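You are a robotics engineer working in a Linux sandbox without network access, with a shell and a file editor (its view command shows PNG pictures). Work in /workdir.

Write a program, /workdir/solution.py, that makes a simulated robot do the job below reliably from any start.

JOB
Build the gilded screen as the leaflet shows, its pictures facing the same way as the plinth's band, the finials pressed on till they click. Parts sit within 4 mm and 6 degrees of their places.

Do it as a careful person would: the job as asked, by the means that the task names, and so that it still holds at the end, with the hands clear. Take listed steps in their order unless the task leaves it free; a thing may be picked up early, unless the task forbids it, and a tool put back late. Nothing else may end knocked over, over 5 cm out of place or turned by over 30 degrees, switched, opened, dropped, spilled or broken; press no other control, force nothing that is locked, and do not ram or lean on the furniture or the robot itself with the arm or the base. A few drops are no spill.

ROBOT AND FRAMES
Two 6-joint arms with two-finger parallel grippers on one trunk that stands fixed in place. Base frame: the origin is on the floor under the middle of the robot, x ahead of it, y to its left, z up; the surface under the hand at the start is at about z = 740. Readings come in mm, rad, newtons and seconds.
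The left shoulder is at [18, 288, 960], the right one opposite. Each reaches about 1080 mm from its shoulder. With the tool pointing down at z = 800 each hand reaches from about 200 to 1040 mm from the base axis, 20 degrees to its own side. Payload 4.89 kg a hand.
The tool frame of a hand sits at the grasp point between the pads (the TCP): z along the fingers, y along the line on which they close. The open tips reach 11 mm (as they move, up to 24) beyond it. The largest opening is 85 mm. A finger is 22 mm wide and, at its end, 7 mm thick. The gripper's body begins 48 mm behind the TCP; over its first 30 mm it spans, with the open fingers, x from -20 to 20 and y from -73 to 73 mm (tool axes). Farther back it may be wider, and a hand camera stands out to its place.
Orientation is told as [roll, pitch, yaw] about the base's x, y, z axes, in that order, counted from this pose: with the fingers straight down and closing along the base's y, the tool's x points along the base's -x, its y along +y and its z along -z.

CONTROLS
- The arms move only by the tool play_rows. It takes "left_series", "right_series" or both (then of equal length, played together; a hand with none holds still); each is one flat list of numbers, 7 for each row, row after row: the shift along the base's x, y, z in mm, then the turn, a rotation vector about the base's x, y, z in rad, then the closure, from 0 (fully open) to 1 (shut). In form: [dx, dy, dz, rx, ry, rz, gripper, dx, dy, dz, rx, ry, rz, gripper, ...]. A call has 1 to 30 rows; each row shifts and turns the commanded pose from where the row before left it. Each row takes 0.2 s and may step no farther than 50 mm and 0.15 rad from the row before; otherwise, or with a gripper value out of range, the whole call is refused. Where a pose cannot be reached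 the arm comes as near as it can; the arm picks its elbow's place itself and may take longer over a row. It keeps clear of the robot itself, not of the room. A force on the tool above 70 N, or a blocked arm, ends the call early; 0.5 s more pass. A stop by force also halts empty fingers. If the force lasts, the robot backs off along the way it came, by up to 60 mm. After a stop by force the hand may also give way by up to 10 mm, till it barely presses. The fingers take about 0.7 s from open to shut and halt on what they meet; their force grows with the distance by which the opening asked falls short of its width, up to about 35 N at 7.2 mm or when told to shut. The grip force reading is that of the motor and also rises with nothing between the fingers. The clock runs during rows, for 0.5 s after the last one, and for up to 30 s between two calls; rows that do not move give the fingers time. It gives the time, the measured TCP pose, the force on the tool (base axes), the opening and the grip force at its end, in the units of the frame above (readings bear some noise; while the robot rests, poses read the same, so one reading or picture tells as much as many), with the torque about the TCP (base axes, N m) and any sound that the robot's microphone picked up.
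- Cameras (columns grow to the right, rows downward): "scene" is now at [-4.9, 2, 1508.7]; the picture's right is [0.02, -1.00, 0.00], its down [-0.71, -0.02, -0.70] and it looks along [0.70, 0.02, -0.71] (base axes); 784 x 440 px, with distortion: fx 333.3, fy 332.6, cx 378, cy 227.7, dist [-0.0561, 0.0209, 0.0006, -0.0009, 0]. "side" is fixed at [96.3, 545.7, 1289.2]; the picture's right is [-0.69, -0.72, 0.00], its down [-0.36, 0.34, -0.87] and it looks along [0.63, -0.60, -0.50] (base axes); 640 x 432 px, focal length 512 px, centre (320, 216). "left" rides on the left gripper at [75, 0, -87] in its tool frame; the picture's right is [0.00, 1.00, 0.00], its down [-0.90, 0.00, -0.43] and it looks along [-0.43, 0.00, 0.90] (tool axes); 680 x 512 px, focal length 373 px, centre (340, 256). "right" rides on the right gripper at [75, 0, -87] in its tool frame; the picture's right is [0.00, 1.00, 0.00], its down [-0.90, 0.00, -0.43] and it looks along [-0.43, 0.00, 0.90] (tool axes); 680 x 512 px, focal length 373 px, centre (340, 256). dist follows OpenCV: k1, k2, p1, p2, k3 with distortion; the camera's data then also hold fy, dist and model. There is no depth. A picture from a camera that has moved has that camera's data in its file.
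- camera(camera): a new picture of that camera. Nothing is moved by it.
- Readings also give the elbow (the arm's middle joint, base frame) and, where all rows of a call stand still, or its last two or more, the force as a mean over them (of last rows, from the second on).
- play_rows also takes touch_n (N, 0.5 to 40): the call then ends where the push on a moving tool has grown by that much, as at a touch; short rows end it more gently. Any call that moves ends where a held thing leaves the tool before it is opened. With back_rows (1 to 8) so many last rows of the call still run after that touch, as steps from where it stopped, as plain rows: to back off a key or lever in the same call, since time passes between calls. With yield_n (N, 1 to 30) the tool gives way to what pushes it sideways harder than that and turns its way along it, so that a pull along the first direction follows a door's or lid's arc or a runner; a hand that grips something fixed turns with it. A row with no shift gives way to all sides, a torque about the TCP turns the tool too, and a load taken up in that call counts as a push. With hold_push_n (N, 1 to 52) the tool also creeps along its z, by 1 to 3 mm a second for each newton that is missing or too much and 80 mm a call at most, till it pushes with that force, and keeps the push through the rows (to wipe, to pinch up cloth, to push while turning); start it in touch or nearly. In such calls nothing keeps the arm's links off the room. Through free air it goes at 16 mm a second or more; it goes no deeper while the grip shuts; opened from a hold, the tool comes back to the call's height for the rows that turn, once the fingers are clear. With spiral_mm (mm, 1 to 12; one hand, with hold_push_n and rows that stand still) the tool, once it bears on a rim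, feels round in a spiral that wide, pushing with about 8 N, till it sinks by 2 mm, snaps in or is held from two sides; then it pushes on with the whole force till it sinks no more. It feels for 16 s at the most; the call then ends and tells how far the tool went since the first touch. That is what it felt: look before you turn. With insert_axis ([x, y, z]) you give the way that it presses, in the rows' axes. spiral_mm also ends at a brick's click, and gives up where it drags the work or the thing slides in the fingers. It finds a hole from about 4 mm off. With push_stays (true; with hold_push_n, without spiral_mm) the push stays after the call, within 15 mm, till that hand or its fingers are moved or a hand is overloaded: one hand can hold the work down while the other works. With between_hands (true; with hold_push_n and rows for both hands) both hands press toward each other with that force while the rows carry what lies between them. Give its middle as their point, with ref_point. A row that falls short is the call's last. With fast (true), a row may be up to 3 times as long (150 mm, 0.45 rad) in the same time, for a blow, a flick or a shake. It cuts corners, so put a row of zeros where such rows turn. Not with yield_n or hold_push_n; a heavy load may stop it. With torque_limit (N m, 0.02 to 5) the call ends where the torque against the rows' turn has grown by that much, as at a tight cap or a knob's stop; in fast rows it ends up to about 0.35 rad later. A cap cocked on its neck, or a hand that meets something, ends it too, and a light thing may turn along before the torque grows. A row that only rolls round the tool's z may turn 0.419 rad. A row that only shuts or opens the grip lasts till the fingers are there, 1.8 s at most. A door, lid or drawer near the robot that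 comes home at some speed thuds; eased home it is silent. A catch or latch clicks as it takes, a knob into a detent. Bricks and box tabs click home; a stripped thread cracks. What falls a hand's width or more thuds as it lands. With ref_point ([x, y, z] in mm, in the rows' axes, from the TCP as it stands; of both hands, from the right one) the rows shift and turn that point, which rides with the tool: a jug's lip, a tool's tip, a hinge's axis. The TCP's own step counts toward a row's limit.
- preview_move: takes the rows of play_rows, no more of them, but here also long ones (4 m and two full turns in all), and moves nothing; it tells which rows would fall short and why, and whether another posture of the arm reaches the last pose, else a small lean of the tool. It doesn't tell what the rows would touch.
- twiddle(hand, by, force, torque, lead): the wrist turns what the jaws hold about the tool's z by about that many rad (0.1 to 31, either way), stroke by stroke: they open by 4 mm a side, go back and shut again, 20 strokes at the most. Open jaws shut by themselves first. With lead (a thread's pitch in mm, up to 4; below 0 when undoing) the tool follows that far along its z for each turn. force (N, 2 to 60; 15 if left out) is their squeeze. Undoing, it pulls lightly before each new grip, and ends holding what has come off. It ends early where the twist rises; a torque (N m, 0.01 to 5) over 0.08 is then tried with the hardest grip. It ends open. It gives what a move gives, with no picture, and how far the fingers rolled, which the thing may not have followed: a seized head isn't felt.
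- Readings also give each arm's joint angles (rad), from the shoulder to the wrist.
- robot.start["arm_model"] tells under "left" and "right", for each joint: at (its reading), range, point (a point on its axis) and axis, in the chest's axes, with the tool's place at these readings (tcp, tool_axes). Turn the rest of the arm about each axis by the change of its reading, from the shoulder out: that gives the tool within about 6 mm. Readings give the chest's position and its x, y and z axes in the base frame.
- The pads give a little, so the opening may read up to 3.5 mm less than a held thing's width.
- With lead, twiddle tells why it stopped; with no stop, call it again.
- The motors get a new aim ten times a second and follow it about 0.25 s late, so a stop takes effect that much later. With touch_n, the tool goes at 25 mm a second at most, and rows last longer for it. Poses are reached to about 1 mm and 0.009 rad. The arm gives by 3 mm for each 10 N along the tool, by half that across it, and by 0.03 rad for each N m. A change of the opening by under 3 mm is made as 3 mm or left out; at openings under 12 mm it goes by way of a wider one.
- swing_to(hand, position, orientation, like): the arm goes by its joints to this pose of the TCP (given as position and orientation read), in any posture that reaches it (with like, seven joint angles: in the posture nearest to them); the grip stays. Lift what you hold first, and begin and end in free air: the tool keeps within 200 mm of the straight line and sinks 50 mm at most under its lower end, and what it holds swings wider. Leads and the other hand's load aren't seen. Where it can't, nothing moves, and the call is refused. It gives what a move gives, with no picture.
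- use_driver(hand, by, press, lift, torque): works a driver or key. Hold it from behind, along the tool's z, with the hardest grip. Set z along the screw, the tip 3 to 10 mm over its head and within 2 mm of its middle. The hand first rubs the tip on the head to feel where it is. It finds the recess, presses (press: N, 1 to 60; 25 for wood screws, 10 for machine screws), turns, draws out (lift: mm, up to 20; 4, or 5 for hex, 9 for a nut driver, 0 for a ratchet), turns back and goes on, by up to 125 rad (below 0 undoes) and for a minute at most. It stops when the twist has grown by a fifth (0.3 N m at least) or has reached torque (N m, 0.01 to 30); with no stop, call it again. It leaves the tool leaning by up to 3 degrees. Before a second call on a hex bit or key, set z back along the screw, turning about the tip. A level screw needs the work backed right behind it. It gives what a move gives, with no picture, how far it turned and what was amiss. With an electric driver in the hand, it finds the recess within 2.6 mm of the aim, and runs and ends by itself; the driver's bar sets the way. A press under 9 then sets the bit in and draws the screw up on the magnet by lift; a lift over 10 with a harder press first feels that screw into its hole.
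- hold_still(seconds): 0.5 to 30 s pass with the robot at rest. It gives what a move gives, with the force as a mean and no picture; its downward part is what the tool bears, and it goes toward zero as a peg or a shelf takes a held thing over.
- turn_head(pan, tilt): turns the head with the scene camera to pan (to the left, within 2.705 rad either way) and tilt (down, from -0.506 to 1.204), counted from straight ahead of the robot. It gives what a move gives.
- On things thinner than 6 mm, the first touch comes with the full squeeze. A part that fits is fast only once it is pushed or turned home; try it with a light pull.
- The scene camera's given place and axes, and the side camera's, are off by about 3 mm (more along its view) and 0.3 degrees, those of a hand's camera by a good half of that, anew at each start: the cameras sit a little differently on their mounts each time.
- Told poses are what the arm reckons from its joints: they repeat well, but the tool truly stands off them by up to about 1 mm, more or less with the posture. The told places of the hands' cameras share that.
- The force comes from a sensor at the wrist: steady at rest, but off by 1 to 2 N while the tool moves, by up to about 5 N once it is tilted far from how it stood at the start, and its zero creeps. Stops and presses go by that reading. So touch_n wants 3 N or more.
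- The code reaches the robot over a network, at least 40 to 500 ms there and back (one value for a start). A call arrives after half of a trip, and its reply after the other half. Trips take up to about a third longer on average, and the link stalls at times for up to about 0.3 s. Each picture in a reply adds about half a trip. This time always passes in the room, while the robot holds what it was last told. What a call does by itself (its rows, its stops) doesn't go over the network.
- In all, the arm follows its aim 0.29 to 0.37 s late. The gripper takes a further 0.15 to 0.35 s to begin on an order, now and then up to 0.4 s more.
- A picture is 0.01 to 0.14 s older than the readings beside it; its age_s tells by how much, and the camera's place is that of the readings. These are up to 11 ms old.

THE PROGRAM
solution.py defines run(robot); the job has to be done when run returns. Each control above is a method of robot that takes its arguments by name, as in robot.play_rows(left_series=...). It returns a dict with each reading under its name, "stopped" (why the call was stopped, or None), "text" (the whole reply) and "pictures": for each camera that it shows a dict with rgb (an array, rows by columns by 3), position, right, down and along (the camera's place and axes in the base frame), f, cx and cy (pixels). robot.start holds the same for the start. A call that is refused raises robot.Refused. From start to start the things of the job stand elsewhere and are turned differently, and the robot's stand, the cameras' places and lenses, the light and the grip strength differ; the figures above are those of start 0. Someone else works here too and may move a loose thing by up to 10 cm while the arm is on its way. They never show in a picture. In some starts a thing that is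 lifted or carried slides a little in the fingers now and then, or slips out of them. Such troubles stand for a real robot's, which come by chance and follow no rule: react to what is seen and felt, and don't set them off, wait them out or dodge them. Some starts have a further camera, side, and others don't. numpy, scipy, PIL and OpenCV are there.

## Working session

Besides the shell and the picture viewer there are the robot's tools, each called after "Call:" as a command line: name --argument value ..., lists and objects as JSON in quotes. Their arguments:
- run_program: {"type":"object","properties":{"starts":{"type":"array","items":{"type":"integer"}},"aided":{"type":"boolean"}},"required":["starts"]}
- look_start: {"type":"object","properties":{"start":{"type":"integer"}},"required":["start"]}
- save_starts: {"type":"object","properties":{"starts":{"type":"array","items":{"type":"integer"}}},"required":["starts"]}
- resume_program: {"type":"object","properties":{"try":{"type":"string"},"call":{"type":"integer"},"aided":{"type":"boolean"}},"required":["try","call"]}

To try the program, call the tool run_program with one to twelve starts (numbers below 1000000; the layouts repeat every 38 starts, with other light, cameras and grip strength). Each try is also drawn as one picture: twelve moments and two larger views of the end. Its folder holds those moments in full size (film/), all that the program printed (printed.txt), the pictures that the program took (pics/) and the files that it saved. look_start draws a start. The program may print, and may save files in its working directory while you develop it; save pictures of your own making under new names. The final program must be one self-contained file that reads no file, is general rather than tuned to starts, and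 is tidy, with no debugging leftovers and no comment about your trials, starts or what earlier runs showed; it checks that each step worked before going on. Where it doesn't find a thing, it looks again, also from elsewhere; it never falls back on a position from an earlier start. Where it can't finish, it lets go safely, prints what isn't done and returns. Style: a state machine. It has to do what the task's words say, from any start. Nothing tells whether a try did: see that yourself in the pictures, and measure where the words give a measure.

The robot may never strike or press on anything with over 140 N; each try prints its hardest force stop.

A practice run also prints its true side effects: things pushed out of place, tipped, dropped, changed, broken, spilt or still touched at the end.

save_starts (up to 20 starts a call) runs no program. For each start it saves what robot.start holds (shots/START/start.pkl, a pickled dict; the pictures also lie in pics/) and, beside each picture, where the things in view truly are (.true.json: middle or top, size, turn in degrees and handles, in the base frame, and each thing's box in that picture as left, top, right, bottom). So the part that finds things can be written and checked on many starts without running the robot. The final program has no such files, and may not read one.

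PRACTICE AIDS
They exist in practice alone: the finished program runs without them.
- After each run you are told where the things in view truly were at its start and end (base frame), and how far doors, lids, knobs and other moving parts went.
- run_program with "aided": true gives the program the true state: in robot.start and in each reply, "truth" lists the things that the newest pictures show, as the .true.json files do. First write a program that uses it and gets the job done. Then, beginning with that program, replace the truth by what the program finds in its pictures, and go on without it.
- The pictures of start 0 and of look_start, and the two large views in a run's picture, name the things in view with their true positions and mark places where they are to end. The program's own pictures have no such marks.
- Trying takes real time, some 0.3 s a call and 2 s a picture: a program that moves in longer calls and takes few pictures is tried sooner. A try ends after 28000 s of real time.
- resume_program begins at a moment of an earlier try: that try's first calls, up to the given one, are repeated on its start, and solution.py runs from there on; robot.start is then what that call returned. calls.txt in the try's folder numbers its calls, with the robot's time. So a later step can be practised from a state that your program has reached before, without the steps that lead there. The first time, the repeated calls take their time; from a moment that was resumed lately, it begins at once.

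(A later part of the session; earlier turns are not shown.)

```bash
cd /workdir && ls && wc -l src/*.py && cat src/a_head.py src/b_geom.py src/c_shape.py src/d_arm.py
```

```text
build.py
cal005.npy
dev.py
dv.py
lg.sh
lib0.py
mont.py
pics
pl005.npy
rp.py
runs
shots
solution.py
solution_x.py
src
src_v1
start0
sub.py
t1.py
t10.py
t11.py
t12.py
t13.py
t14.py
t15.py
t16.py
t17.py
t18.py
t19.py
t2.py
t20.py
t21.py
t22.py
t23.py
t24.py
t25.py
t26.py
t27.py
t28.py
t29.py
t3.py
t30.py
t31.py
t32.py
t33.py
t4.py
t5.py
t6.py
t7.py
t8.py
t9.py
v
x1.py
x2.py
x3.py
    15 src/a_head.py
   143 src/b_geom.py
    94 src/c_shape.py
   109 src/d_arm.py
   231 src/d_parts.py
   232 src/e_view.py
   258 src/f_hand.py
   312 src/g_scene.py
   255 src/h_plan.py
   393 src/j_job.py
   100 src/z_dev.py
  2142 total
"""Builds the gilded screen: posts, green panels, rails, pictures, beam, finials, crest.

Every part is found by fitting its outline to pictures of the hand cameras, is measured again
in the fingers before it is set in, and is looked at once more when it has been let go.
Lengths are in mm and angles in rad; a pose is a 4 x 4 matrix in the robot's base frame.
"""
import copy
import enum
import functools
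import itertools

import cv2
import numpy as np
from scipy.spatial.transform import Rotation


# ------------------------------------------------------------------ poses and boxes

X, Y, Z = np.eye(3)
QUARTER = np.pi / 2


def pose(position=(0, 0, 0), turn=(0, 0, 0)):
    """A pose from a position and a rotation vector or matrix."""
    turn = np.asarray(turn, float)
    result = np.eye(4)
    result[:3, :3] = turn if turn.ndim == 2 else cv2.Rodrigues(turn)[0]
    result[:3, 3] = position
    return result


def spin(axis, angle):
    return pose(turn=np.asarray(axis, float) * angle)


def inverse(frame):
    return np.linalg.inv(frame)


def apply(frame, points):
    return np.asarray(points, float) @ frame[:3, :3].T + frame[:3, 3]


def shifted(frame, shift):
    """The pose moved along the base's axes."""
    return pose(shift) @ frame


def turn_between(start, end):
    """The rotation vector, in the base's axes, that leads from one pose to another."""
    return Rotation.from_matrix(end[:3, :3] @ start[:3, :3].T).as_rotvec()


def unit(vector):
    return vector / (np.linalg.norm(vector, axis=-1, keepdims=True) + 1e-12)


def norm(vector):
    return float(np.linalg.norm(vector))


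def box(x, y, z, frame=None):
    """A box, as its pose and half sizes, from its ranges along the axes of a frame."""
    ranges = np.array([x, y, z], float)
    middle = pose(ranges.mean(1))
    return (middle if frame is None else frame @ middle), np.abs(ranges[:, 1] - ranges[:, 0]) / 2


def placed(frame, boxes):
    return [(frame @ middle, half) for middle, half in boxes]


def corners(boxes):
    signs = np.array(list(itertools.product((-1, 1), repeat=3)))
    return np.vstack([apply(middle, signs * half) for middle, half in boxes])


def in_boxes(points, boxes):
    """The points in the frame of each box (3 x boxes x points), and the half sizes."""
    frames, half = map(np.array, zip(*boxes))
    local = frames[:, :3, :3].swapaxes(1, 2) @ (points.T - frames[:, :3, 3:])
    return np.ascontiguousarray(local.swapaxes(0, 1)), half.T[..., None]


def distance_to(points, boxes):
    """How far each point is from the nearest box; below 0 inside."""
    if not boxes:
        return np.full(len(points), np.inf)
    local, half = in_boxes(points, boxes)
    beyond = np.abs(local) - half
    return (np.linalg.norm(np.maximum(beyond, 0), axis=0) + np.minimum(beyond.max(0), 0)).min(0)


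def hidden(eye, points, boxes, shrink=0.15):
    """Which of the points the boxes hide from the eye."""
    if not boxes or not len(points):
        return np.zeros(len(points), bool)
    if len(points) > 2000:
        return np.concatenate([hidden(eye, half, boxes, shrink) for half in np.array_split(points, 2)])
    local, half = in_boxes(np.vstack([eye, points]), boxes)
    pace = 1 / (local[..., 1:] - local[..., :1] + 1e-9)
    middle, depth = -local[..., :1] * pace, (half - shrink) * np.abs(pace)
    enter, leave = (middle - depth).max(0), (middle + depth).min(0)
    return (np.maximum(enter, 0) < np.minimum(leave, 1)).any(0)


def in_sight(eye, point, radius, boxes):
    """Those boxes that may hide something within radius of a point."""
    if not boxes:
        return []
    local, half = in_boxes(np.linspace(eye, point, int(norm(point - eye) / 20) + 2), boxes)
    near = (np.abs(local) - half).max(0).min(1) < radius + 10
    return [solid for solid, keep in zip(boxes, near) if keep]


def gaps(movers, obstacles):
    """How far each moving box is at least from the nearest obstacle; below 0 where they overlap."""
    (first, half), (second, other) = (map(np.array, zip(*boxes)) for boxes in (movers, obstacles))
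    turn = first[:, None, :3, :3].swapaxes(2, 3) @ second[:, :3, :3]
    apart = (second[:, :3, 3] - first[:, None, :3, 3]) @ first[:, :3, :3]
    half, other = np.broadcast_arrays(half[:, None], other)
    result = np.full(apart.shape[:2], -np.inf)
    for beyond in (np.abs(apart) - half - np.einsum('abij,abj->abi', np.abs(turn), other),
                   np.abs(np.einsum('abi,abij->abj', apart, turn)) - other
                   - np.einsum('abi,abij->abj', half, np.abs(turn))):
        result = np.maximum(result, np.linalg.norm(np.maximum(beyond, 0), axis=2)
                            + np.minimum(beyond.max(2), 0))
    near = result < 25
    axes = unit(np.cross(np.eye(3)[:, None], turn[near].swapaxes(1, 2)[:, None]).reshape(-1, 9, 3))
    beyond = (np.abs(axes @ apart[near][..., None]) - np.abs(axes) @ half[near][..., None]
              - np.abs(axes @ turn[near]) @ other[near][..., None])[..., 0]
    beyond[np.linalg.norm(axes, axis=2) < 0.5] = -np.inf
    result[near] = np.maximum(result[near], beyond.max(1, initial=-np.inf))
    return result.min(1)


def facing(position, along, across):
    """The pose whose z points along one direction, with its y as near as can be to another."""
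    side = unit(np.cross(across, along))
    return pose(position, np.stack([side, np.cross(along, side), along], 1))


def heading(angle):
    return np.array([np.cos(angle), np.sin(angle), 0.0])


def angle_between(first, second):
    return float(np.arccos(np.clip(first @ second, -1, 1)))


def lattice(*ranges):
    """All shifts made of steps along some directions; each range is (direction, extent, step)."""
    shifts = np.zeros((1, 3))
    for direction, extent, step in ranges:
        steps = np.arange(-round(extent / step), round(extent / step) + 1) * step
        shifts = (shifts[:, None] + steps[None, :, None] * direction).reshape(-1, 3)
    return shifts


# ------------------------------------------------------------------ shapes

def line(start, end, step=2.5):
    """Points along a straight edge, each with its direction."""
    start, end = np.array(start, float), np.array(end, float)
    count = max(2, round(norm(end - start) / step))
    share = (np.arange(count) + 0.5)[:, None] / count
    return np.hstack([start + share * (end - start), np.tile(unit(end - start), (count, 1))])


def circle(radius, frame, count=20):
    angle = (np.arange(count) + 0.5) * 2 * np.pi / count
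    outward = np.stack([np.cos(angle), np.sin(angle), 0 * angle], 1)
    return np.hstack([apply(frame, radius * outward), np.cross(Z, outward) @ frame[:3, :3].T])


def box_edges(solid, step=2.5):
    middle, half = solid
    edges = []
    for axis in range(3):
        for signs in itertools.product((-1, 1), repeat=2):
            start, end = (apply(middle, np.insert(signs, axis, side) * half) for side in (-1, 1))
            edges.append(line(start, end, min(max(step, half[axis] / 12), 6)))
    return np.vstack(edges)


class Lathe:
    """A body of revolution about the z axis of a frame; its profile lists (z, radius)."""

    def __init__(self, profile, frame=np.eye(4), count=24):
        self.frame = frame
        profile = np.array(profile, float)
        run = unit(np.diff(profile, axis=0))
        normals = np.stack([-run[:, 1], run[:, 0]], 1)
        self.flanks = np.array([
            [*(a + (b - a) * (i + 0.5) / parts), *normal]
            for a, b, normal in zip(profile, profile[1:], normals) if abs(normal[1]) > 0.1
            for parts in [max(1, round(norm(b - a) / 1.5))] for i in range(parts)])
        self.rings = np.vstack([circle(r, pose((0, 0, z)), count) for z, r in profile[1:-1]])
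        self.before, self.after = np.repeat(normals[:-1], count, 0), np.repeat(normals[1:], count, 0)

    def outline(self, eye):
        """The silhouette and the creases that an eye sees."""
        eye = apply(inverse(self.frame), eye)
        z, radius, axial, radial = self.flanks.T
        cosine = (radius - axial / radial * (eye[2] - z)) / (np.hypot(*eye[:2]) + 1e-9)
        edges = []
        for side in (-1, 1):
            angle = np.arctan2(eye[1], eye[0]) + side * np.arccos(np.clip(cosine, -1, 1))
            cos, sin = np.cos(angle), np.sin(angle)
            edges.append(np.stack([radius * cos, radius * sin, z, -axial * cos, -axial * sin, radial],
                                  1)[np.abs(cosine) < 0.98])
        sight = eye - self.rings[:, :3]
        sight = np.stack([sight[:, 2], (sight * np.cross(self.rings[:, 3:], Z)).sum(1)], 1)
        first, second = (sight * self.before).sum(1) > 0, (sight * self.after).sum(1) > 0
        sharp = (self.before * self.after).sum(1) < 0.3
        edges = np.vstack(edges + [self.rings[(first != second) | (sharp & first)]])
        return np.hstack([apply(self.frame, edges[:, :3]), edges[:, 3:] @ self.frame[:3, :3].T])


class Shape:
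    """A part made of boxes and turned bodies, with marks: further lines on its faces."""

    def __init__(self, boxes=(), lathes=(), marks=(), cores=(), hull=()):
        self.lathes = lathes
        self.cores = list(boxes) + list(cores)
        self.hull = list(hull) or list(boxes)
        self.edges = np.vstack([self.true_edges(solid, list(boxes)) for solid in boxes]
                               + list(marks) + [np.zeros((0, 6))])
        self.points = np.vstack([self.edges[:, :3]] + [apply(lathe.frame, lathe.rings[:, :3]) for lathe in lathes])
        self.reach = max((norm(middle[:3, 3]) + norm(half) for middle, half in self.hull), default=0)

    @staticmethod
    def true_edges(solid, boxes):
        """The edges of one box that remain edges when all boxes are joined."""
        edges = box_edges(solid)
        first = np.roll(np.abs(edges[:, 3:]), 1, 1) * 0.05
        second = np.roll(first, 1, 1)
        filled = sum((distance_to(edges[:, :3] + a * first + b * second, boxes) < 0).astype(int)
                     for a in (-1, 1) for b in (-1, 1))
        return edges[filled % 2 == 1]

    def within(self, boxes):
        """The same shape, partly hidden by boxes that go with it."""
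        shape = copy.copy(self)
        shape.cores = self.cores + boxes
        return shape

    def outline(self, eye, every=1):
        """Points and directions of the edges that an eye in the part's frame sees."""
        edges = np.vstack([self.edges] + [lathe.outline(eye) for lathe in self.lathes])[::every]
        return edges[~hidden(eye, edges[:, :3], self.cores)]



# ------------------------------------------------------------------ the robot's build

WIDEST = 85.0
CAMERA = np.array([75.0, 0.0, -87.0])


def finger_tip(opening):
    """How far the finger tips reach beyond the TCP."""
    return np.sqrt(57.15 ** 2 - (opening / 2 - 6) ** 2) - 33


def finger_boxes(opening):
    """The fingers and their linkage, in the tool's frame."""
    pad, tip, outer = opening / 2, finger_tip(opening), 63 + opening / 8
    boxes = [box((-20, 20), (-outer, outer), (-90, -48))]
    for side in (-1, 1):
        boxes += [box((-11, 11), side * np.array([pad, pad + 7.5]), (tip - 38, tip)),
                  box((-8, 8), side * np.array([pad + 7, pad + 14]), (tip - 38, tip - 6)),
                  box((-17, 17), side * np.array([pad, pad + 32]), (tip - 55, tip - 36)),
                  box((-20, 20), side * np.array([pad, (pad + 36 + outer) / 2]), (-60, tip - 54))]
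    return boxes


HAND_BOXES = [box((-38, 38), (-38, 38), (-200, -97)), box((-56, 30), (-17, 17), (-128, -84)),
              box((30, 104), (-19, 19), (-135, -81))]


def gripper_boxes(tool, opening):
    return placed(tool, finger_boxes(opening) + HAND_BOXES)


def pad_marks(opening):
    """The lines on the finger pads by which a hand's camera is calibrated."""
    pad, tip = opening / 2 + 0.4, finger_tip(opening)
    marks = []
    for side in (-1, 1):
        marks += [line((x, side * (pad + y), tip - 35.5), (x, side * (pad + y), tip - 5), 1.5)
                  for x, y in ((-10.9, 0), (11, 1.3), (11, 6.6))]
        marks += [line((-6, side * pad, tip), (6, side * pad, tip), 1.5),
                  line((-9, side * pad, tip - 37.5), (9, side * pad, tip - 37.5), 2),
                  line((11, side * (pad + 1.8), tip - 37.5), (11, side * (pad + 6.1), tip - 37.5), 0.7)]
    return Shape(marks=marks)


def link(start, end, across, radius):
    """A box round one link of an arm."""
    frame = facing((start + end) / 2, unit(end - start), across)
    return frame, np.array([radius, radius, norm(end - start) / 2 + radius])


class Arm:
    """Where the links of one arm stand for a pose of its tool, with the elbow up."""

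    UPPER, FORE, WRIST, HAND, OFFSET = 425.0, 392.0, 100.0, 242.0, 134.0

    def __init__(self, base):
        self.base = base
        self.offset = -np.sign(base[1]) * self.OFFSET

    def wrist(self, position, along):
        """The wrist's centre, the axis of the elbow, and the tool's x when it is not twisted."""
        centre = position - self.HAND * along
        x, y, _ = centre - self.base
        across = heading(np.arctan2(y, x) - np.arcsin(self.offset / max(np.hypot(x, y), 150)) + QUARTER)
        return centre, across, unit(np.cross(across, along))

    def twist(self, tool):
        _, _, zero = self.wrist(tool[:3, 3], tool[:3, 2])
        return np.arctan2(-zero @ tool[:3, 1], zero @ tool[:3, 0])

    def spare(self, tool):
        """About how many mm the pose lies inside what the arm reaches in this posture."""
        centre, across, zero = self.wrist(tool[:3, 3], tool[:3, 2])
        reach = norm(centre + self.WRIST * zero - self.base - self.offset * across)
        return min(self.UPPER + self.FORE - 6 - reach, reach - 260, centre[0] - 240,
                   300 * (2.98 - abs(self.twist(tool))), 600 * (0.92 - abs(across @ tool[:3, 2])),
                   300 * (0.3 - tool[2, 2]))

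    def boxes(self, tool):
        centre, across, zero = self.wrist(tool[:3, 3], tool[:3, 2])
        knuckle = centre + self.WRIST * zero
        end = knuckle - self.offset * across
        reach, ahead = norm(end - self.base), unit(end - self.base)
        foot = min((self.UPPER ** 2 - self.FORE ** 2 + reach ** 2) / (2 * reach), self.UPPER)
        elbow = self.base + foot * ahead + np.sqrt(self.UPPER ** 2 - foot ** 2) * np.cross(ahead, across)
        inward = self.offset * across
        return [link(centre, centre + 30 * tool[:3, 2], zero, 44), link(centre, knuckle, across, 44),
                link(knuckle, end, zero, 44), link(elbow, end, across, 48),
                link(self.base + inward, elbow + inward, across, 62)]

    def path(self, start, goal, step, turn=0.13):
        """Poses on a straight line, turning the way that keeps the wrist within its range."""
        swing = unit(np.cross(start[:3, 2], goal[:3, 2])) * angle_between(start[:3, 2], goal[:3, 2])
        first, last = self.twist(start), self.twist(goal)
        count = 1 + int(norm(goal[:3, 3] - start[:3, 3]) / step)
        while True:
            poses = [start]
            for share in np.arange(1, count + 1) / count:
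                position = start[:3, 3] + share * (goal[:3, 3] - start[:3, 3])
                along = pose(turn=share * swing)[:3, :3] @ start[:3, 2]
                zero = self.wrist(position, along)[2]
                poses.append(facing(position, along, np.cross(along, zero))
                             @ spin(Z, first + share * (last - first)))
            most = max(norm(turn_between(a, b)) for a, b in zip(poses, poses[1:]))
            if most <= turn or count > 150:
                return poses[1:]
            count = int(count * most / turn) + 1
```

```bash
cd /workdir && cat src/d_parts.py src/e_view.py
```

```text
# ------------------------------------------------------------------ the kit

# The jig's frame lies in the middle of the plinth's top; the band faces its -x.
PITCH = 82.0
POST_YS = PITCH * np.array([-1.5, -0.5, 0.5, 1.5])
BAY_YS = PITCH * np.array([-1.0, 0.0, 1.0])
BOARD_TOP, TABLE_TOP = -30.0, -42.0


def frame_marks(corner, first, second, step=2.0):
    """The four sides of a rectangle."""
    corners = np.array(corner, float) + np.array([0 * first, first, first + second, second, 0 * first])
    return np.vstack([line(a, b, step) for a, b in zip(corners, corners[1:])])


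def spots(middle, *ranges):
    return np.array(middle, float) + lattice(*ranges)


PLINTH = Shape([box((-50, 50), (-150, 150), (BOARD_TOP, 0))],
               marks=[frame_marks((-8.6, y - 6.1, 0), 17.2 * X, 12.2 * Y, 1.2) for y in POST_YS]
               + [frame_marks((-50, -140, -20), 280 * Y, 16 * Z, 8)],
               cores=[box((x - 12, x + 12), (y - 19, y + 19), (BOARD_TOP, BOARD_TOP + 6))
                      for x in (-48, 48) for y in (-141, 141)])
BOARD = box((-168, 130), (-395, 400), (TABLE_TOP, BOARD_TOP))
CLUTTER = [box((-130, 130), (y, 1200), (TABLE_TOP, TABLE_TOP + height)) for y, height in ((465, 55), (495, 115))]
UNSEEN = box((350, 1500), (-1200, 1200), (0, 960))
TABLE = box((-600, 900), (-1200, 1200), (TABLE_TOP - 100, TABLE_TOP))
LEAFLET = Shape(marks=[frame_marks((0, -210, 0), 420 * Y, 297 * Z, 8)],
                hull=[box((-12, 110), (-228, 228), (-30, 315))])


class Grasp:
    """A pose of the tool in a part's frame, with the part's width there and a cost."""

    def __init__(self, tool, width, cost):
        self.tool, self.width, self.cost = tool, width, cost


def pinch(closing, width, anchors, bites, cost=0.0, count=24):
    """Grasps that close along one axis of a part, coming from all round that axis.

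    Each anchor is (point, cost); each bite is (how far the tips reach past the point, how far
    the point lies beside the pads' middle, cost).
    """
    first = -Z if abs(closing[2]) < 0.5 else X
    grasps = []
    for angle, side, (point, far), (depth, aside, poor) in itertools.product(
            np.arange(count) * 2 * np.pi / count, (1, -1), anchors, bites):
        tool = facing(point, apply(spin(closing, angle), first), side * closing)
        grasps.append(Grasp(tool @ pose((aside, 0, depth - finger_tip(width))), width, cost + far + poor))
    return grasps


class Rest:
    """A way in which a part stands or lies, with a point of it that then shows a telling paint."""

    def __init__(self, turn, height, paint, key, holder=(), fallen=False):
        self.frame = shifted(turn, -apply(turn, key))
        self.key_height = height - self.frame[2, 3]
        self.paint, self.holder, self.fallen = paint, list(holder), fallen


class Kind:
    """One sort of part, in the frame that it has in the finished screen.

    paints:  (paint, points, normal) of its faces
    rests:   the ways in which it can stand or lie, the usual one first
    twins:   the turns that leave it looking the same
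    stroke:  how far above its seat it first meets what takes it
    sinks:   how far it may slide down its grooves by itself where the hand can't follow
    """

    def __init__(self, name, count, shape, paints, rests, grasps, twins, stroke, sinks=0):
        self.name, self.count, self.shape, self.paints = name, count, shape, paints
        self.rests, self.grasps, self.twins = rests, grasps, twins
        self.stroke, self.sinks = stroke, sinks
        self.centre = shape.hull[0][0][:3, 3]
        self.radius = norm(shape.hull[0][1])

    def levers(self, frame, axes):
        """How far the part reaches out from each of three axes through its centre."""
        arms = (corners(self.shape.hull) - self.centre) @ frame[:3, :3].T
        return np.array([np.linalg.norm(np.cross(arms, axis), axis=1).max() for axis in axes[:3, :3].T])

    def sigma(self, frame, level, upright):
        """Bounds on shifts and turns for a part whose ends are unsure by so many mm."""
        turns = np.array([upright, upright, level]) / self.levers(frame, UPRIGHT)
        return np.array([level, level, upright, *np.minimum(turns, 0.15)])

    def slack(self, scale):
        """Bounds on how the part may have slid between the pads, along and about the tool's axes."""
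        rocking = 0.06 if self is FINIAL else 0.01
        return np.array([3 * scale, 0.5, 3 * scale, rocking, 0.06 * scale, rocking])

    def moved(self, first, second):
        """How far the ends of the part have moved between two poses; a finial may have rolled."""
        points = [(0, 0, 0), (0, 0, 35)] if self is FINIAL else corners(self.shape.hull)
        return np.linalg.norm(apply(first, points) - apply(second, points), axis=1).max()


UPRIGHT, HALF_TURN = np.eye(4), spin(Z, np.pi)
ON_BACK, ON_FACE, ON_SIDE = spin(Y, QUARTER), spin(Y, -QUARTER), spin(X, QUARTER)
LOW_BITES = [(0, 0), (4, 0.5), (-4, 0.5)]


def bites(*depths):
    """Bites of these depths, the first being the best, in the pads' middle or beside it."""
    return [(depth, aside, 0.4 * rank + cost) for rank, depth in enumerate(depths)
            for aside, cost in LOW_BITES]


def post():
    flanges = [box(side * np.array(x), (-11, 11), z) for side in (-1, 1)
               for x, z in (((4.7, 11), (0, 124)), ((7, 11), (124, 130)))]
    shape = Shape(flanges + [box((-4.7, 4.7), (-6, 6), (0, 130)), box((-8, 8), (-5.5, 5.5), (-20, 0))],
                  [Lathe([(130, 0), (130, 4), (156, 4), (160, 2.2), (160, 0)], count=10)],
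                  [line((x, y, 6), (x, y, 125), 4) for x in (-11, 11) for y in (-6.25, 6.25)],
                  hull=[box((-11, 11), (-11, 11), (0, 130)), box((-4, 4), (-4, 4), (130, 160)),
                        box((-8, 8), (-5.5, 5.5), (-20, 0))])
    paints = [('gilt', spots((0, 0, 146), (Z, 8, 4)), None)]
    paints += [('gilt', spots((11 * side, 0, 70), (Z, 45, 15)), side * X) for side in (-1, 1)]
    anchors = [((0, 0, z), cost) for z, cost in ((116, 0), (100, 1), (65, 2), (30, 3))]
    return Kind('post', 4, shape, paints,
                [Rest(UPRIGHT, 26, 'gilt', (-11, 0, 45), [box((-17, 17), (-28, 28), (-26, 0))]),
                 *(Rest(turn, 11, 'gilt', (0, 0, 146), fallen=True) for turn in (ON_BACK, ON_SIDE))],
                pinch(X, 22, anchors, bites(20, 9)) + pinch(Y, 22, anchors, bites(20, 9), 1.0),
                [UPRIGHT, HALF_TURN], stroke=20)


def panel(name, count, paint, height, stroke, sinks, stripes=()):
    shape = Shape([box((-4, 4), (-34, 34), (0, height))],
                  marks=[line((-4, y, 2), (-4, y, height - 2), 3) for y in (-32, 32)]
                  + [line((-4, -30, z), (-4, 30, z), 4) for z in stripes])
    face = np.vstack([spots((-4, y, height / 2 + 4), (Z, height / 2 - 12, 4)) for y in (-27, 27)])
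    top = [((0, y, height), abs(y) / 5) for y in (0, -6, 6)]
    grasps = (pinch(X, 8, top, [(20, 0, 0), (13, 0, 0.3), (10, 0, 0.8)], count=72)
              + pinch(X, 8, [((0, -22, height / 2), 0), ((0, 22, height / 2), 0), ((0, 0, 8), 0)],
                      [(10, 0, 0)], 2.0)
              + pinch(Y, 68, [((0, 0, z), 0) for z in (12, height / 2, height - 12)],
                      [(12, 0, 0), (2.8, 0, 1.0)], 2.0))
    key = (-4, 24, height - 13)
    return Kind(name, count, shape, [(paint, face, -X), ('pale', face * (-1, 1, 1), X)],
                [Rest(UPRIGHT, 4, paint, key, [box((-12, 12), (-42.5, 42.5), (-4, 12))]),
                 Rest(ON_BACK, 4, paint, key, fallen=True),
                 Rest(ON_FACE, 4, 'pale', (4, 0, height / 2), fallen=True)],
                grasps, [UPRIGHT], stroke, sinks)


def rail():
    shape = Shape([box((-9, 9), (-28, 28), (0, 16)), box((-4, 4), (-34, 34), (0, 16))],
                  marks=[circle(2, pose((x, y, 8), QUARTER * Y), 4) for x in (-9, 9)
                         for y in np.arange(-3, 4) * 7.5])
    along = [((0, y, 8), abs(y) / 8) for y in (0, -17, 17)]
    flip = pose((0, 0, 16), np.pi * X)
    return Kind('rail', 3, shape, [('shiny', spots((0, 0, 8), (Y, 20, 10)), None)],
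                [Rest(turn, height, 'shiny', (0, 0, 8))
                 for turn, height in ((UPRIGHT, 0), (ON_BACK, 9), (spin(X, 0.33), 8.5))],
                pinch(X, 18, along, bites(5.5, 2.5)) + pinch(Z, 16, along, bites(6.5, 3), 0.5)
                + pinch(Y, 68, along[:1], bites(5.5, 2.5), 1.5),
                [UPRIGHT, HALF_TURN, flip, flip @ HALF_TURN], stroke=90, sinks=22)


def beam():
    marks = [circle(4.55, pose((0, y, 18)), 14) for y in POST_YS]
    marks.append(frame_marks((-4.3, -12.25, 18), 8.6 * X, 24.5 * Y, 1.5))
    along = [((0, y, 9), abs(y) / 15) for y in (0, -15, 15, -40, 40, -70, 70)]
    return Kind('beam', 1, Shape([box((-14, 14), (-145, 145), (0, 18))], marks=marks),
                [('dark', spots((0, 0, 9) + 9 * side * Z, (X, 9, 9), (Y, 120, 30)), side * Z) for side in (-1, 1)],
                [Rest(UPRIGHT, 0, 'dark', (0, 22, 18)), Rest(ON_BACK, 14, 'gilt', (-14, 0, 9), fallen=True)],
                pinch(X, 28, along, bites(6.5, 3.5)) + pinch(Z, 18, along, bites(11, 4), 0.5),
                [UPRIGHT, HALF_TURN], stroke=30)


def finial():
    profile = [(0, 0), (0, 9), (12, 9), (15, 10.1), (18.5, 10.4), (21.5, 10.1), (26, 7.7), (30, 4.7), (35, 0)]
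    shape = Shape(lathes=[Lathe(profile)],
                  hull=[box((-9.5, 9.5), (-9.5, 9.5), (0, 27)), box((-4, 4), (-4, 4), (27, 35))])
    round_bites = [(8.7, 0, 0), (14, 0, 0.1), (6, 0, 0.8)] + [
        (depth, side * aside, cost) for depth, aside, cost in ((7, 2.5, 0.3), (6.2, 5, 0.7)) for side in (-1, 1)]
    grasps = [grasp for angle in np.arange(12) * np.pi / 12
              for grasp in pinch(heading(angle), 20.8, [((0, 0, 18), 0)], round_bites)]
    grasps += pinch(Z, 35, [((0, 0, 17.5), 0)], bites(8, 6) + [(6, 7, 1), (6, -7, 1)], 2.0)
    return Kind('finial', 4, shape, [('gilt', spots((0, 0, 15), (Z, 9, 3)), None)],
                [Rest(spin(Y, 1.484), 9, 'gilt', (0, 0, 15)), Rest(UPRIGHT, 0, 'gilt', (0, 0, 15))],
                grasps, [spin(Z, angle) for angle in np.arange(24) * np.pi / 12], stroke=12)


def crest():
    sun, tenon = pose((0, 0, 28.5), QUARTER * Y), box((-4, 4), (-12, 12), (-12, 0))
    turns = [sun @ spin(Z, angle) for angle in np.arange(12) * np.pi / 6]
    rays = [line(apply(turn, (12.5, 2.3 * side, face)), apply(turn, (20, 0.2 * side, face)))
            for turn in turns for side in (-1, 1) for face in (-4, 4)]
    shape = Shape([box((-4.5, 4.5), (-20, 20), (0, 7.5)), tenon], [Lathe([(-4, 0), (-4, 25), (4, 25), (4, 0)], sun, 60)],
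                  rays, [box((-24, 24), (-6.4, 6.4), (-4, 4), turn) for turn in turns[:6]],
                  hull=[box((-4, 4), (-25, 25), (0, 53.5)), tenon])
    rim = circle(23, sun, 8)[:, :3]
    disc = [((0, 0, 28.5), 0)]
    return Kind('crest', 1, shape, [('gilt', rim, None)],
                [Rest(UPRIGHT, 17, 'gilt', (0, 0, 51), [box((-12, 12), (-21, 21), (-17, 0))]),
                 Rest(ON_BACK, 4, 'gilt', (0, 0, 51), fallen=True)],
                pinch(X, 8, disc, [(-3, 0, 0), (-12, 0, 1)]) + pinch(Y, 50, disc, [(2.8, 0, 0), (10, 0, 0)], 2.0),
                [UPRIGHT, HALF_TURN], stroke=12)


POST, RAIL, BEAM, FINIAL, CREST = post(), rail(), beam(), finial(), crest()
GREEN = panel('green panel', 3, 'green', 40, stroke=130, sinks=40, stripes=(34, 36.5))
LILY, OLIVE, STAR = (panel(name, 1, paint, 73, stroke=74, sinks=0) for name, paint in (
    ('lily panel', 'red'), ('olive panel', 'gilt'), ('star panel', 'blue')))
KINDS = [POST, GREEN, LILY, STAR, OLIVE, CREST, BEAM, RAIL, FINIAL]


class Slot:
    """A place in the screen; its anchors are the slots of the parts that take this one."""

    def __init__(self, kind, y, z, anchors=()):
        self.kind, self.seat, self.anchors = kind, pose((0, y, z)), anchors
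        self.joint = np.array([0, y, z + kind.stroke + corners(kind.shape.hull)[:, 2].min()])
        self.filled = self.done = False


def leaflet_steps():
    """The slots, step by step as the leaflet shows them."""
    posts = [Slot(POST, y, 0) for y in POST_YS]
    top = Slot(BEAM, 0, 130, posts)
    greens, rails, pictures = ([Slot(kind, y, z, posts[i:i + 2]) for i, (y, kind) in enumerate(zip(BAY_YS, kinds))]
                               for z, kinds in ((0, [GREEN] * 3), (40, [RAIL] * 3), (56, [STAR, OLIVE, LILY])))
    finials = [Slot(FINIAL, y, 148, [anchor]) for y, anchor in zip(POST_YS, posts)]
    return [posts, greens, rails, pictures, [top], finials, [Slot(CREST, 0, 148, [top])]]

# ------------------------------------------------------------------ pictures

BINS = 12
SPREADS = (0, 1, 2, 3, 5)
CONTRAST = np.float32([1.2, 1.2, 1.0])
NEUTRAL = (0.08, 0.08, 4.8)

# Each paint by its gold, red and light, counted from those of the bare board.
PAINTS = {
    'gilt': lambda gold, red, light: (gold > 0.16) & (red > -0.12) & (red < 0.45),
    'pale': lambda gold, red, light: (gold > 0.05) & (red > -0.12) & (red < 0.11),
    'shiny': lambda gold, red, light: ((gold > 0.16) | (gold > 0.04) & (light > 0.2)) & (abs(red) < 0.3),
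    'dark': lambda gold, red, light: (gold < -0.05) & (gold > -0.3) & (red > -0.06) & (light < 0.2),
    'green': lambda gold, red, light: (gold > 0.15) & (red < -0.15),
    'red': lambda gold, red, light: (gold < -0.15) & (red > 0.45),
    'blue': lambda gold, red, light: (gold < -0.17) & (red < 0.02)}


def sample(image, pixels):
    """Reads an image between its pixels; the last axis of pixels holds column and row."""
    flat = pixels.reshape(-1, 2).astype(np.float32) - 0.5
    rows = len(flat) // 1024 + 1
    grid = np.resize(flat, (rows, 1024, 2))
    values = cv2.remap(image, grid, None, cv2.INTER_LINEAR, borderMode=cv2.BORDER_REPLICATE)
    return values.reshape(rows * 1024, -1)[:len(flat)].reshape(pixels.shape[:-1] + image.shape[2:])


class View:
    """One picture with its camera's pose and the boxes that stand in its way."""

    def __init__(self, picture, correction=np.eye(4), fingers=(), blockers=(), neutral=NEUTRAL):
        axes = np.stack([picture[name] for name in ('right', 'down', 'along')], 1)
        self.told = pose(picture['position'], Rotation.from_matrix(axes).as_matrix())
        self.camera = self.told @ correction
        self.focal = np.float32([picture['f'], picture.get('fy', picture['f'])])
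        self.centre = np.float32([picture['cx'], picture['cy']])
        self.distortion = picture.get('dist')
        self.blockers = list(blockers)
        rgb = picture['rgb'].astype(np.float32)
        self.size = np.array(rgb.shape[1::-1])
        light = np.log(cv2.GaussianBlur(rgb.mean(2), (0, 0), 0.7) + 25)
        red, green, blue = cv2.split(np.log(cv2.GaussianBlur(rgb, (0, 0), 1.0) + 10))
        self.tint = cv2.merge([green - blue - 0.9 * (red - green), red - green, light])
        self.neutral = neutral
        self.strengths = {}
        self.fingers = self.depths(fingers)

    def depths(self, boxes):
        """For every second pixel: how deep in the picture the nearest of the boxes lies."""
        grid = np.stack(np.meshgrid(*(np.arange(1, size + 1, 2) for size in self.size)), -1)
        rays = np.dstack([(grid - self.centre) / self.focal, np.ones(grid.shape[:2])]).astype(np.float32)
        depth = np.full(grid.shape[:2], np.inf, np.float32)
        for middle, half in boxes:
            camera = (inverse(middle) @ self.camera).astype(np.float32)
            ray = rays @ camera[:3, :3].T + 1e-9
            low, high = (-half - camera[:3, 3]) / ray, (half - camera[:3, 3]) / ray
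            enter, leave = np.minimum(low, high).max(2), np.maximum(low, high).min(2)
            depth = np.where((0 < enter) & (enter < leave), np.minimum(depth, np.float32(enter + 0.3)), depth)
        return depth

    @property
    def eye(self):
        return self.camera[:3, 3]

    def lens(self, right, down, along):
        """The column and row at which a point appears, from its place in the camera's frame."""
        scale = 1 / np.maximum(along, 1)
        if self.distortion is not None:
            square = np.minimum((right ** 2 + down ** 2) * scale ** 2, 4)
            scale = scale * (1 + self.distortion[0] * square + self.distortion[1] * square ** 2)
        return right * scale * self.focal[0] + self.centre[0], down * scale * self.focal[1] + self.centre[1]

    def pixels(self, points):
        return np.stack(self.lens(*points.T), 1)

    def project(self, points):
        return self.pixels(apply(inverse(self.camera), points))

    def inside(self, pixels, border=4):
        return ((pixels > border) & (pixels < self.size - border)).all(-1)

    def sees(self, points, blockers=()):
        local = apply(inverse(self.camera), points)
        pixels = self.pixels(local)
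        seen = (local[:, 2] > 20) & self.inside(pixels)
        columns, rows = pixels[seen].astype(int).T
        seen[seen] = local[seen, 2] < self.fingers[rows // 2, columns // 2]
        seen[seen] = ~hidden(self.eye, points[seen], self.blockers + list(blockers))
        return seen

    def shows(self, paint, points):
        """Which of the points appear in this paint."""
        return PAINTS[paint](*(sample(self.tint, self.project(points)) - self.neutral).T)

    def outline(self, shape, frame, blockers=(), every=1):
        """The visible edge points of a part, in its own frame, and their normals in the picture."""
        edges = shape.outline(apply(inverse(frame), self.eye), every)
        edges = edges[self.sees(apply(frame, edges[:, :3]), blockers)]
        points = apply(frame, edges[:, :3])
        run = self.project(points + edges[:, 3:] @ frame[:3, :3].T) - self.project(points)
        length = np.linalg.norm(run, axis=1)
        keep = length * np.linalg.norm(points - self.eye, axis=1) > 0.2 * self.focal[0]
        return edges[keep, :3], (run[:, ::-1] * (1, -1))[keep] / length[keep, None]

    def strength(self, spread):
        """For each direction and pixel: how clearly an edge lies within spread pixels (0 to 255).

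        A map for a wide spread has half as many rows and columns.
        """
        if spread not in self.strengths:
            dx = cv2.Sobel(self.tint * CONTRAST, cv2.CV_32F, 1, 0, scale=1 / 8)
            dy = cv2.Sobel(self.tint * CONTRAST, cv2.CV_32F, 0, 1, scale=1 / 8)
            xx, xy, yy = (cv2.GaussianBlur(v.sum(2), (0, 0), 0.6) for v in (dx * dx, dx * dy, dy * dy))
            maps = []
            for angle in np.arange(BINS) * np.pi / BINS:
                cos, sin = np.float32(np.cos(angle)), np.float32(np.sin(angle))
                across = np.maximum(cos * cos * xx + 2 * cos * sin * xy + sin * sin * yy, 0)
                edge = np.maximum(np.sqrt(across) - 1.5 * np.sqrt(np.abs(xx + yy - across)), 0) ** 2
                edge = edge / (edge + 0.035 ** 2)
                if spread:
                    edge = cv2.GaussianBlur(cv2.dilate(edge, np.ones((2 * spread + 1,) * 2)),
                                            (0, 0), 0.6 * spread)
                if spread > 1:
                    edge = cv2.resize(edge, None, fx=0.5, fy=0.5, interpolation=cv2.INTER_AREA)
                maps.append(np.pad(np.uint8(255 * edge[1:-1, 1:-1]), 1))
            self.strengths[spread] = np.stack(maps)
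        return self.strengths[spread]

    def score(self, points, normals, shifts, spread):
        """For each shift of some edge points: how many of them lie within spread mm of an edge."""
        if not len(points):
            return np.zeros(len(shifts))
        local = np.float32(apply(inverse(self.camera), points).T)
        pixels = spread * self.focal[0] / local[2].mean()
        strength = self.strength(min(SPREADS, key=lambda size: abs(size - pixels)))
        bins = np.round(np.arctan2(normals[:, 1], normals[:, 0]) * BINS / np.pi).astype(np.int32) % BINS
        seen = self.lens(*(local[:, None] + np.float32(shifts @ self.camera[:3, :3]).T[..., None]))
        _, height, width = strength.shape
        columns, rows = (np.clip(place * np.float32(width / self.size[0]), 0, size - 1).astype(np.int32)
                         for place, size in zip(seen, (width, height)))
        return strength.take((bins * height + rows) * width + columns).sum(1, np.int32) / 255

    def nearest_edges(self, pixels, normals, reach):
        """Along each normal: the offset to the likeliest edge, and how clear it is (0 to 1)."""
        offsets = np.arange(-reach - 1.5, reach + 1.6, 0.5)
        spots = pixels[:, None] + offsets[None, :, None] * normals[:, None]
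        along = (normals[:, ::-1] * (1, -1))[:, None]
        profile = sum(sample(self.tint, spots + side * along) for side in (-1, 0, 1)) * CONTRAST / 3
        slope = np.linalg.norm(profile[:, 4:] - profile[:, :-4], axis=2) / 2
        left, middle, right = slope[:, :-2], slope[:, 1:-1], slope[:, 2:]
        offsets = offsets[3:-3]
        clear = middle ** 2 / (middle ** 2 + 0.03 ** 2) * ((middle >= left) & (middle > right))
        best = (clear * np.exp(-0.5 * (offsets / reach) ** 2)).argmax(1)
        rows = np.arange(len(best))
        bend = np.minimum((left - 2 * middle + right)[rows, best], -1e-6)
        fine = np.clip(0.25 * (left - right)[rows, best] / bend, -0.25, 0.25)
        return offsets[best] + fine, clear[rows, best]


def nudge(change):
    """A small pose from a shift and a rotation vector."""
    return pose(change[:3], change[3:])


def adjust(terms, sigma, reaches):
    """Least squares on edges, near zero by sigma.

    Each term is (view, shape, blockers, relative), where relative(unknowns) is the pose of the
    shape in the frame of the view's camera. Returns the unknowns and each term's matched and
    expected number of edge points.
    """
    sigma = np.asarray(sigma, float)
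    unknowns = np.zeros(len(sigma))
    for reach in reaches:
        rows, misses, weights, matches = [], [], [], []
        for view, shape, blockers, relative in terms:
            frame = relative(unknowns)
            points, normals = view.outline(shape, view.camera @ frame, blockers)
            if not len(points):
                matches.append((0.0, 0))
                continue
            pixels = view.pixels(apply(frame, points))
            miss, clear = view.nearest_edges(pixels, normals, reach)
            moved = [view.pixels(apply(relative(unknowns + step), points))
                     for step in np.diag(sigma * 1e-3)]
            rows.append(((np.array(moved) - pixels) * normals).sum(2).T * 1e3)
            misses.append(miss)
            weights.append(clear)
            matches.append((float((clear * np.exp(-0.5 * (miss / 0.8) ** 2)).sum()), len(points)))
        if rows:
            rows, misses, weights = np.vstack(rows), np.concatenate(misses), np.concatenate(weights)
            step = np.zeros(len(sigma))
            for _ in range(4):
                robust = weights / (1 + ((misses - rows @ step) / (0.4 * reach)) ** 2) ** 2 * 2 / reach
                normal = (rows.T * robust) @ rows + np.eye(len(sigma))
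                step = np.linalg.solve(normal, (rows.T * robust) @ misses - unknowns / sigma)
            unknowns = unknowns + step * sigma
    return unknowns, np.array(matches)


def refine(shape, frame, views, sigma, blockers=(), axes=np.eye(4), centre=(0, 0, 0),
           reaches=(3, 3, 2, 2, 1.5, 1.5)):
    """Fits a part's pose to pictures; returns the pose and the share of its edges that match.

    sigma bounds the shifts along and turns about the given axes (the base's by default).
    """
    pivot = pose(apply(frame, centre), axes[:3, :3])
    rest = inverse(pivot) @ frame
    terms = [(view, shape, in_sight(view.eye, pivot[:3, 3], shape.reach, blockers),
              lambda change, seen=inverse(view.camera) @ pivot: seen @ nudge(change) @ rest)
             for view in views]
    change, matches = adjust(terms, sigma, reaches)
    return pivot @ nudge(change) @ rest, matches[:, 0].sum() / (matches[:, 1].sum() + 5)


def scan(shape, frames, shifts, views, spread, blockers=(), most=200, pull=0.0):
    """Tries each pose with each shift; returns (score, pose) of its best shift, best first.

    Each mm of shift costs pull, which settles what the pictures leave open.
    """
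    found, traced = [], None
    in_way = [in_sight(view.eye, frames[0][:3, 3], shape.reach, blockers) for view in views]
    for frame in frames:
        if traced is None or np.abs(frame - traced)[:3, :3].max() > 0.17:
            traced, outlines = frame, [view.outline(shape, frame, solids, 1 + len(shape.edges) // most)
                                       for view, solids in zip(views, in_way)]
        total = sum(view.score(apply(frame, points), normals, shifts, spread)
                    for view, (points, normals) in zip(views, outlines))
        total = total / (5 + sum(len(points) for points, _ in outlines)) - pull * np.linalg.norm(shifts, axis=1)
        found.append((total.max(), shifted(frame, shifts[total.argmax()])))
    return sorted(found, key=lambda entry: -entry[0])
```

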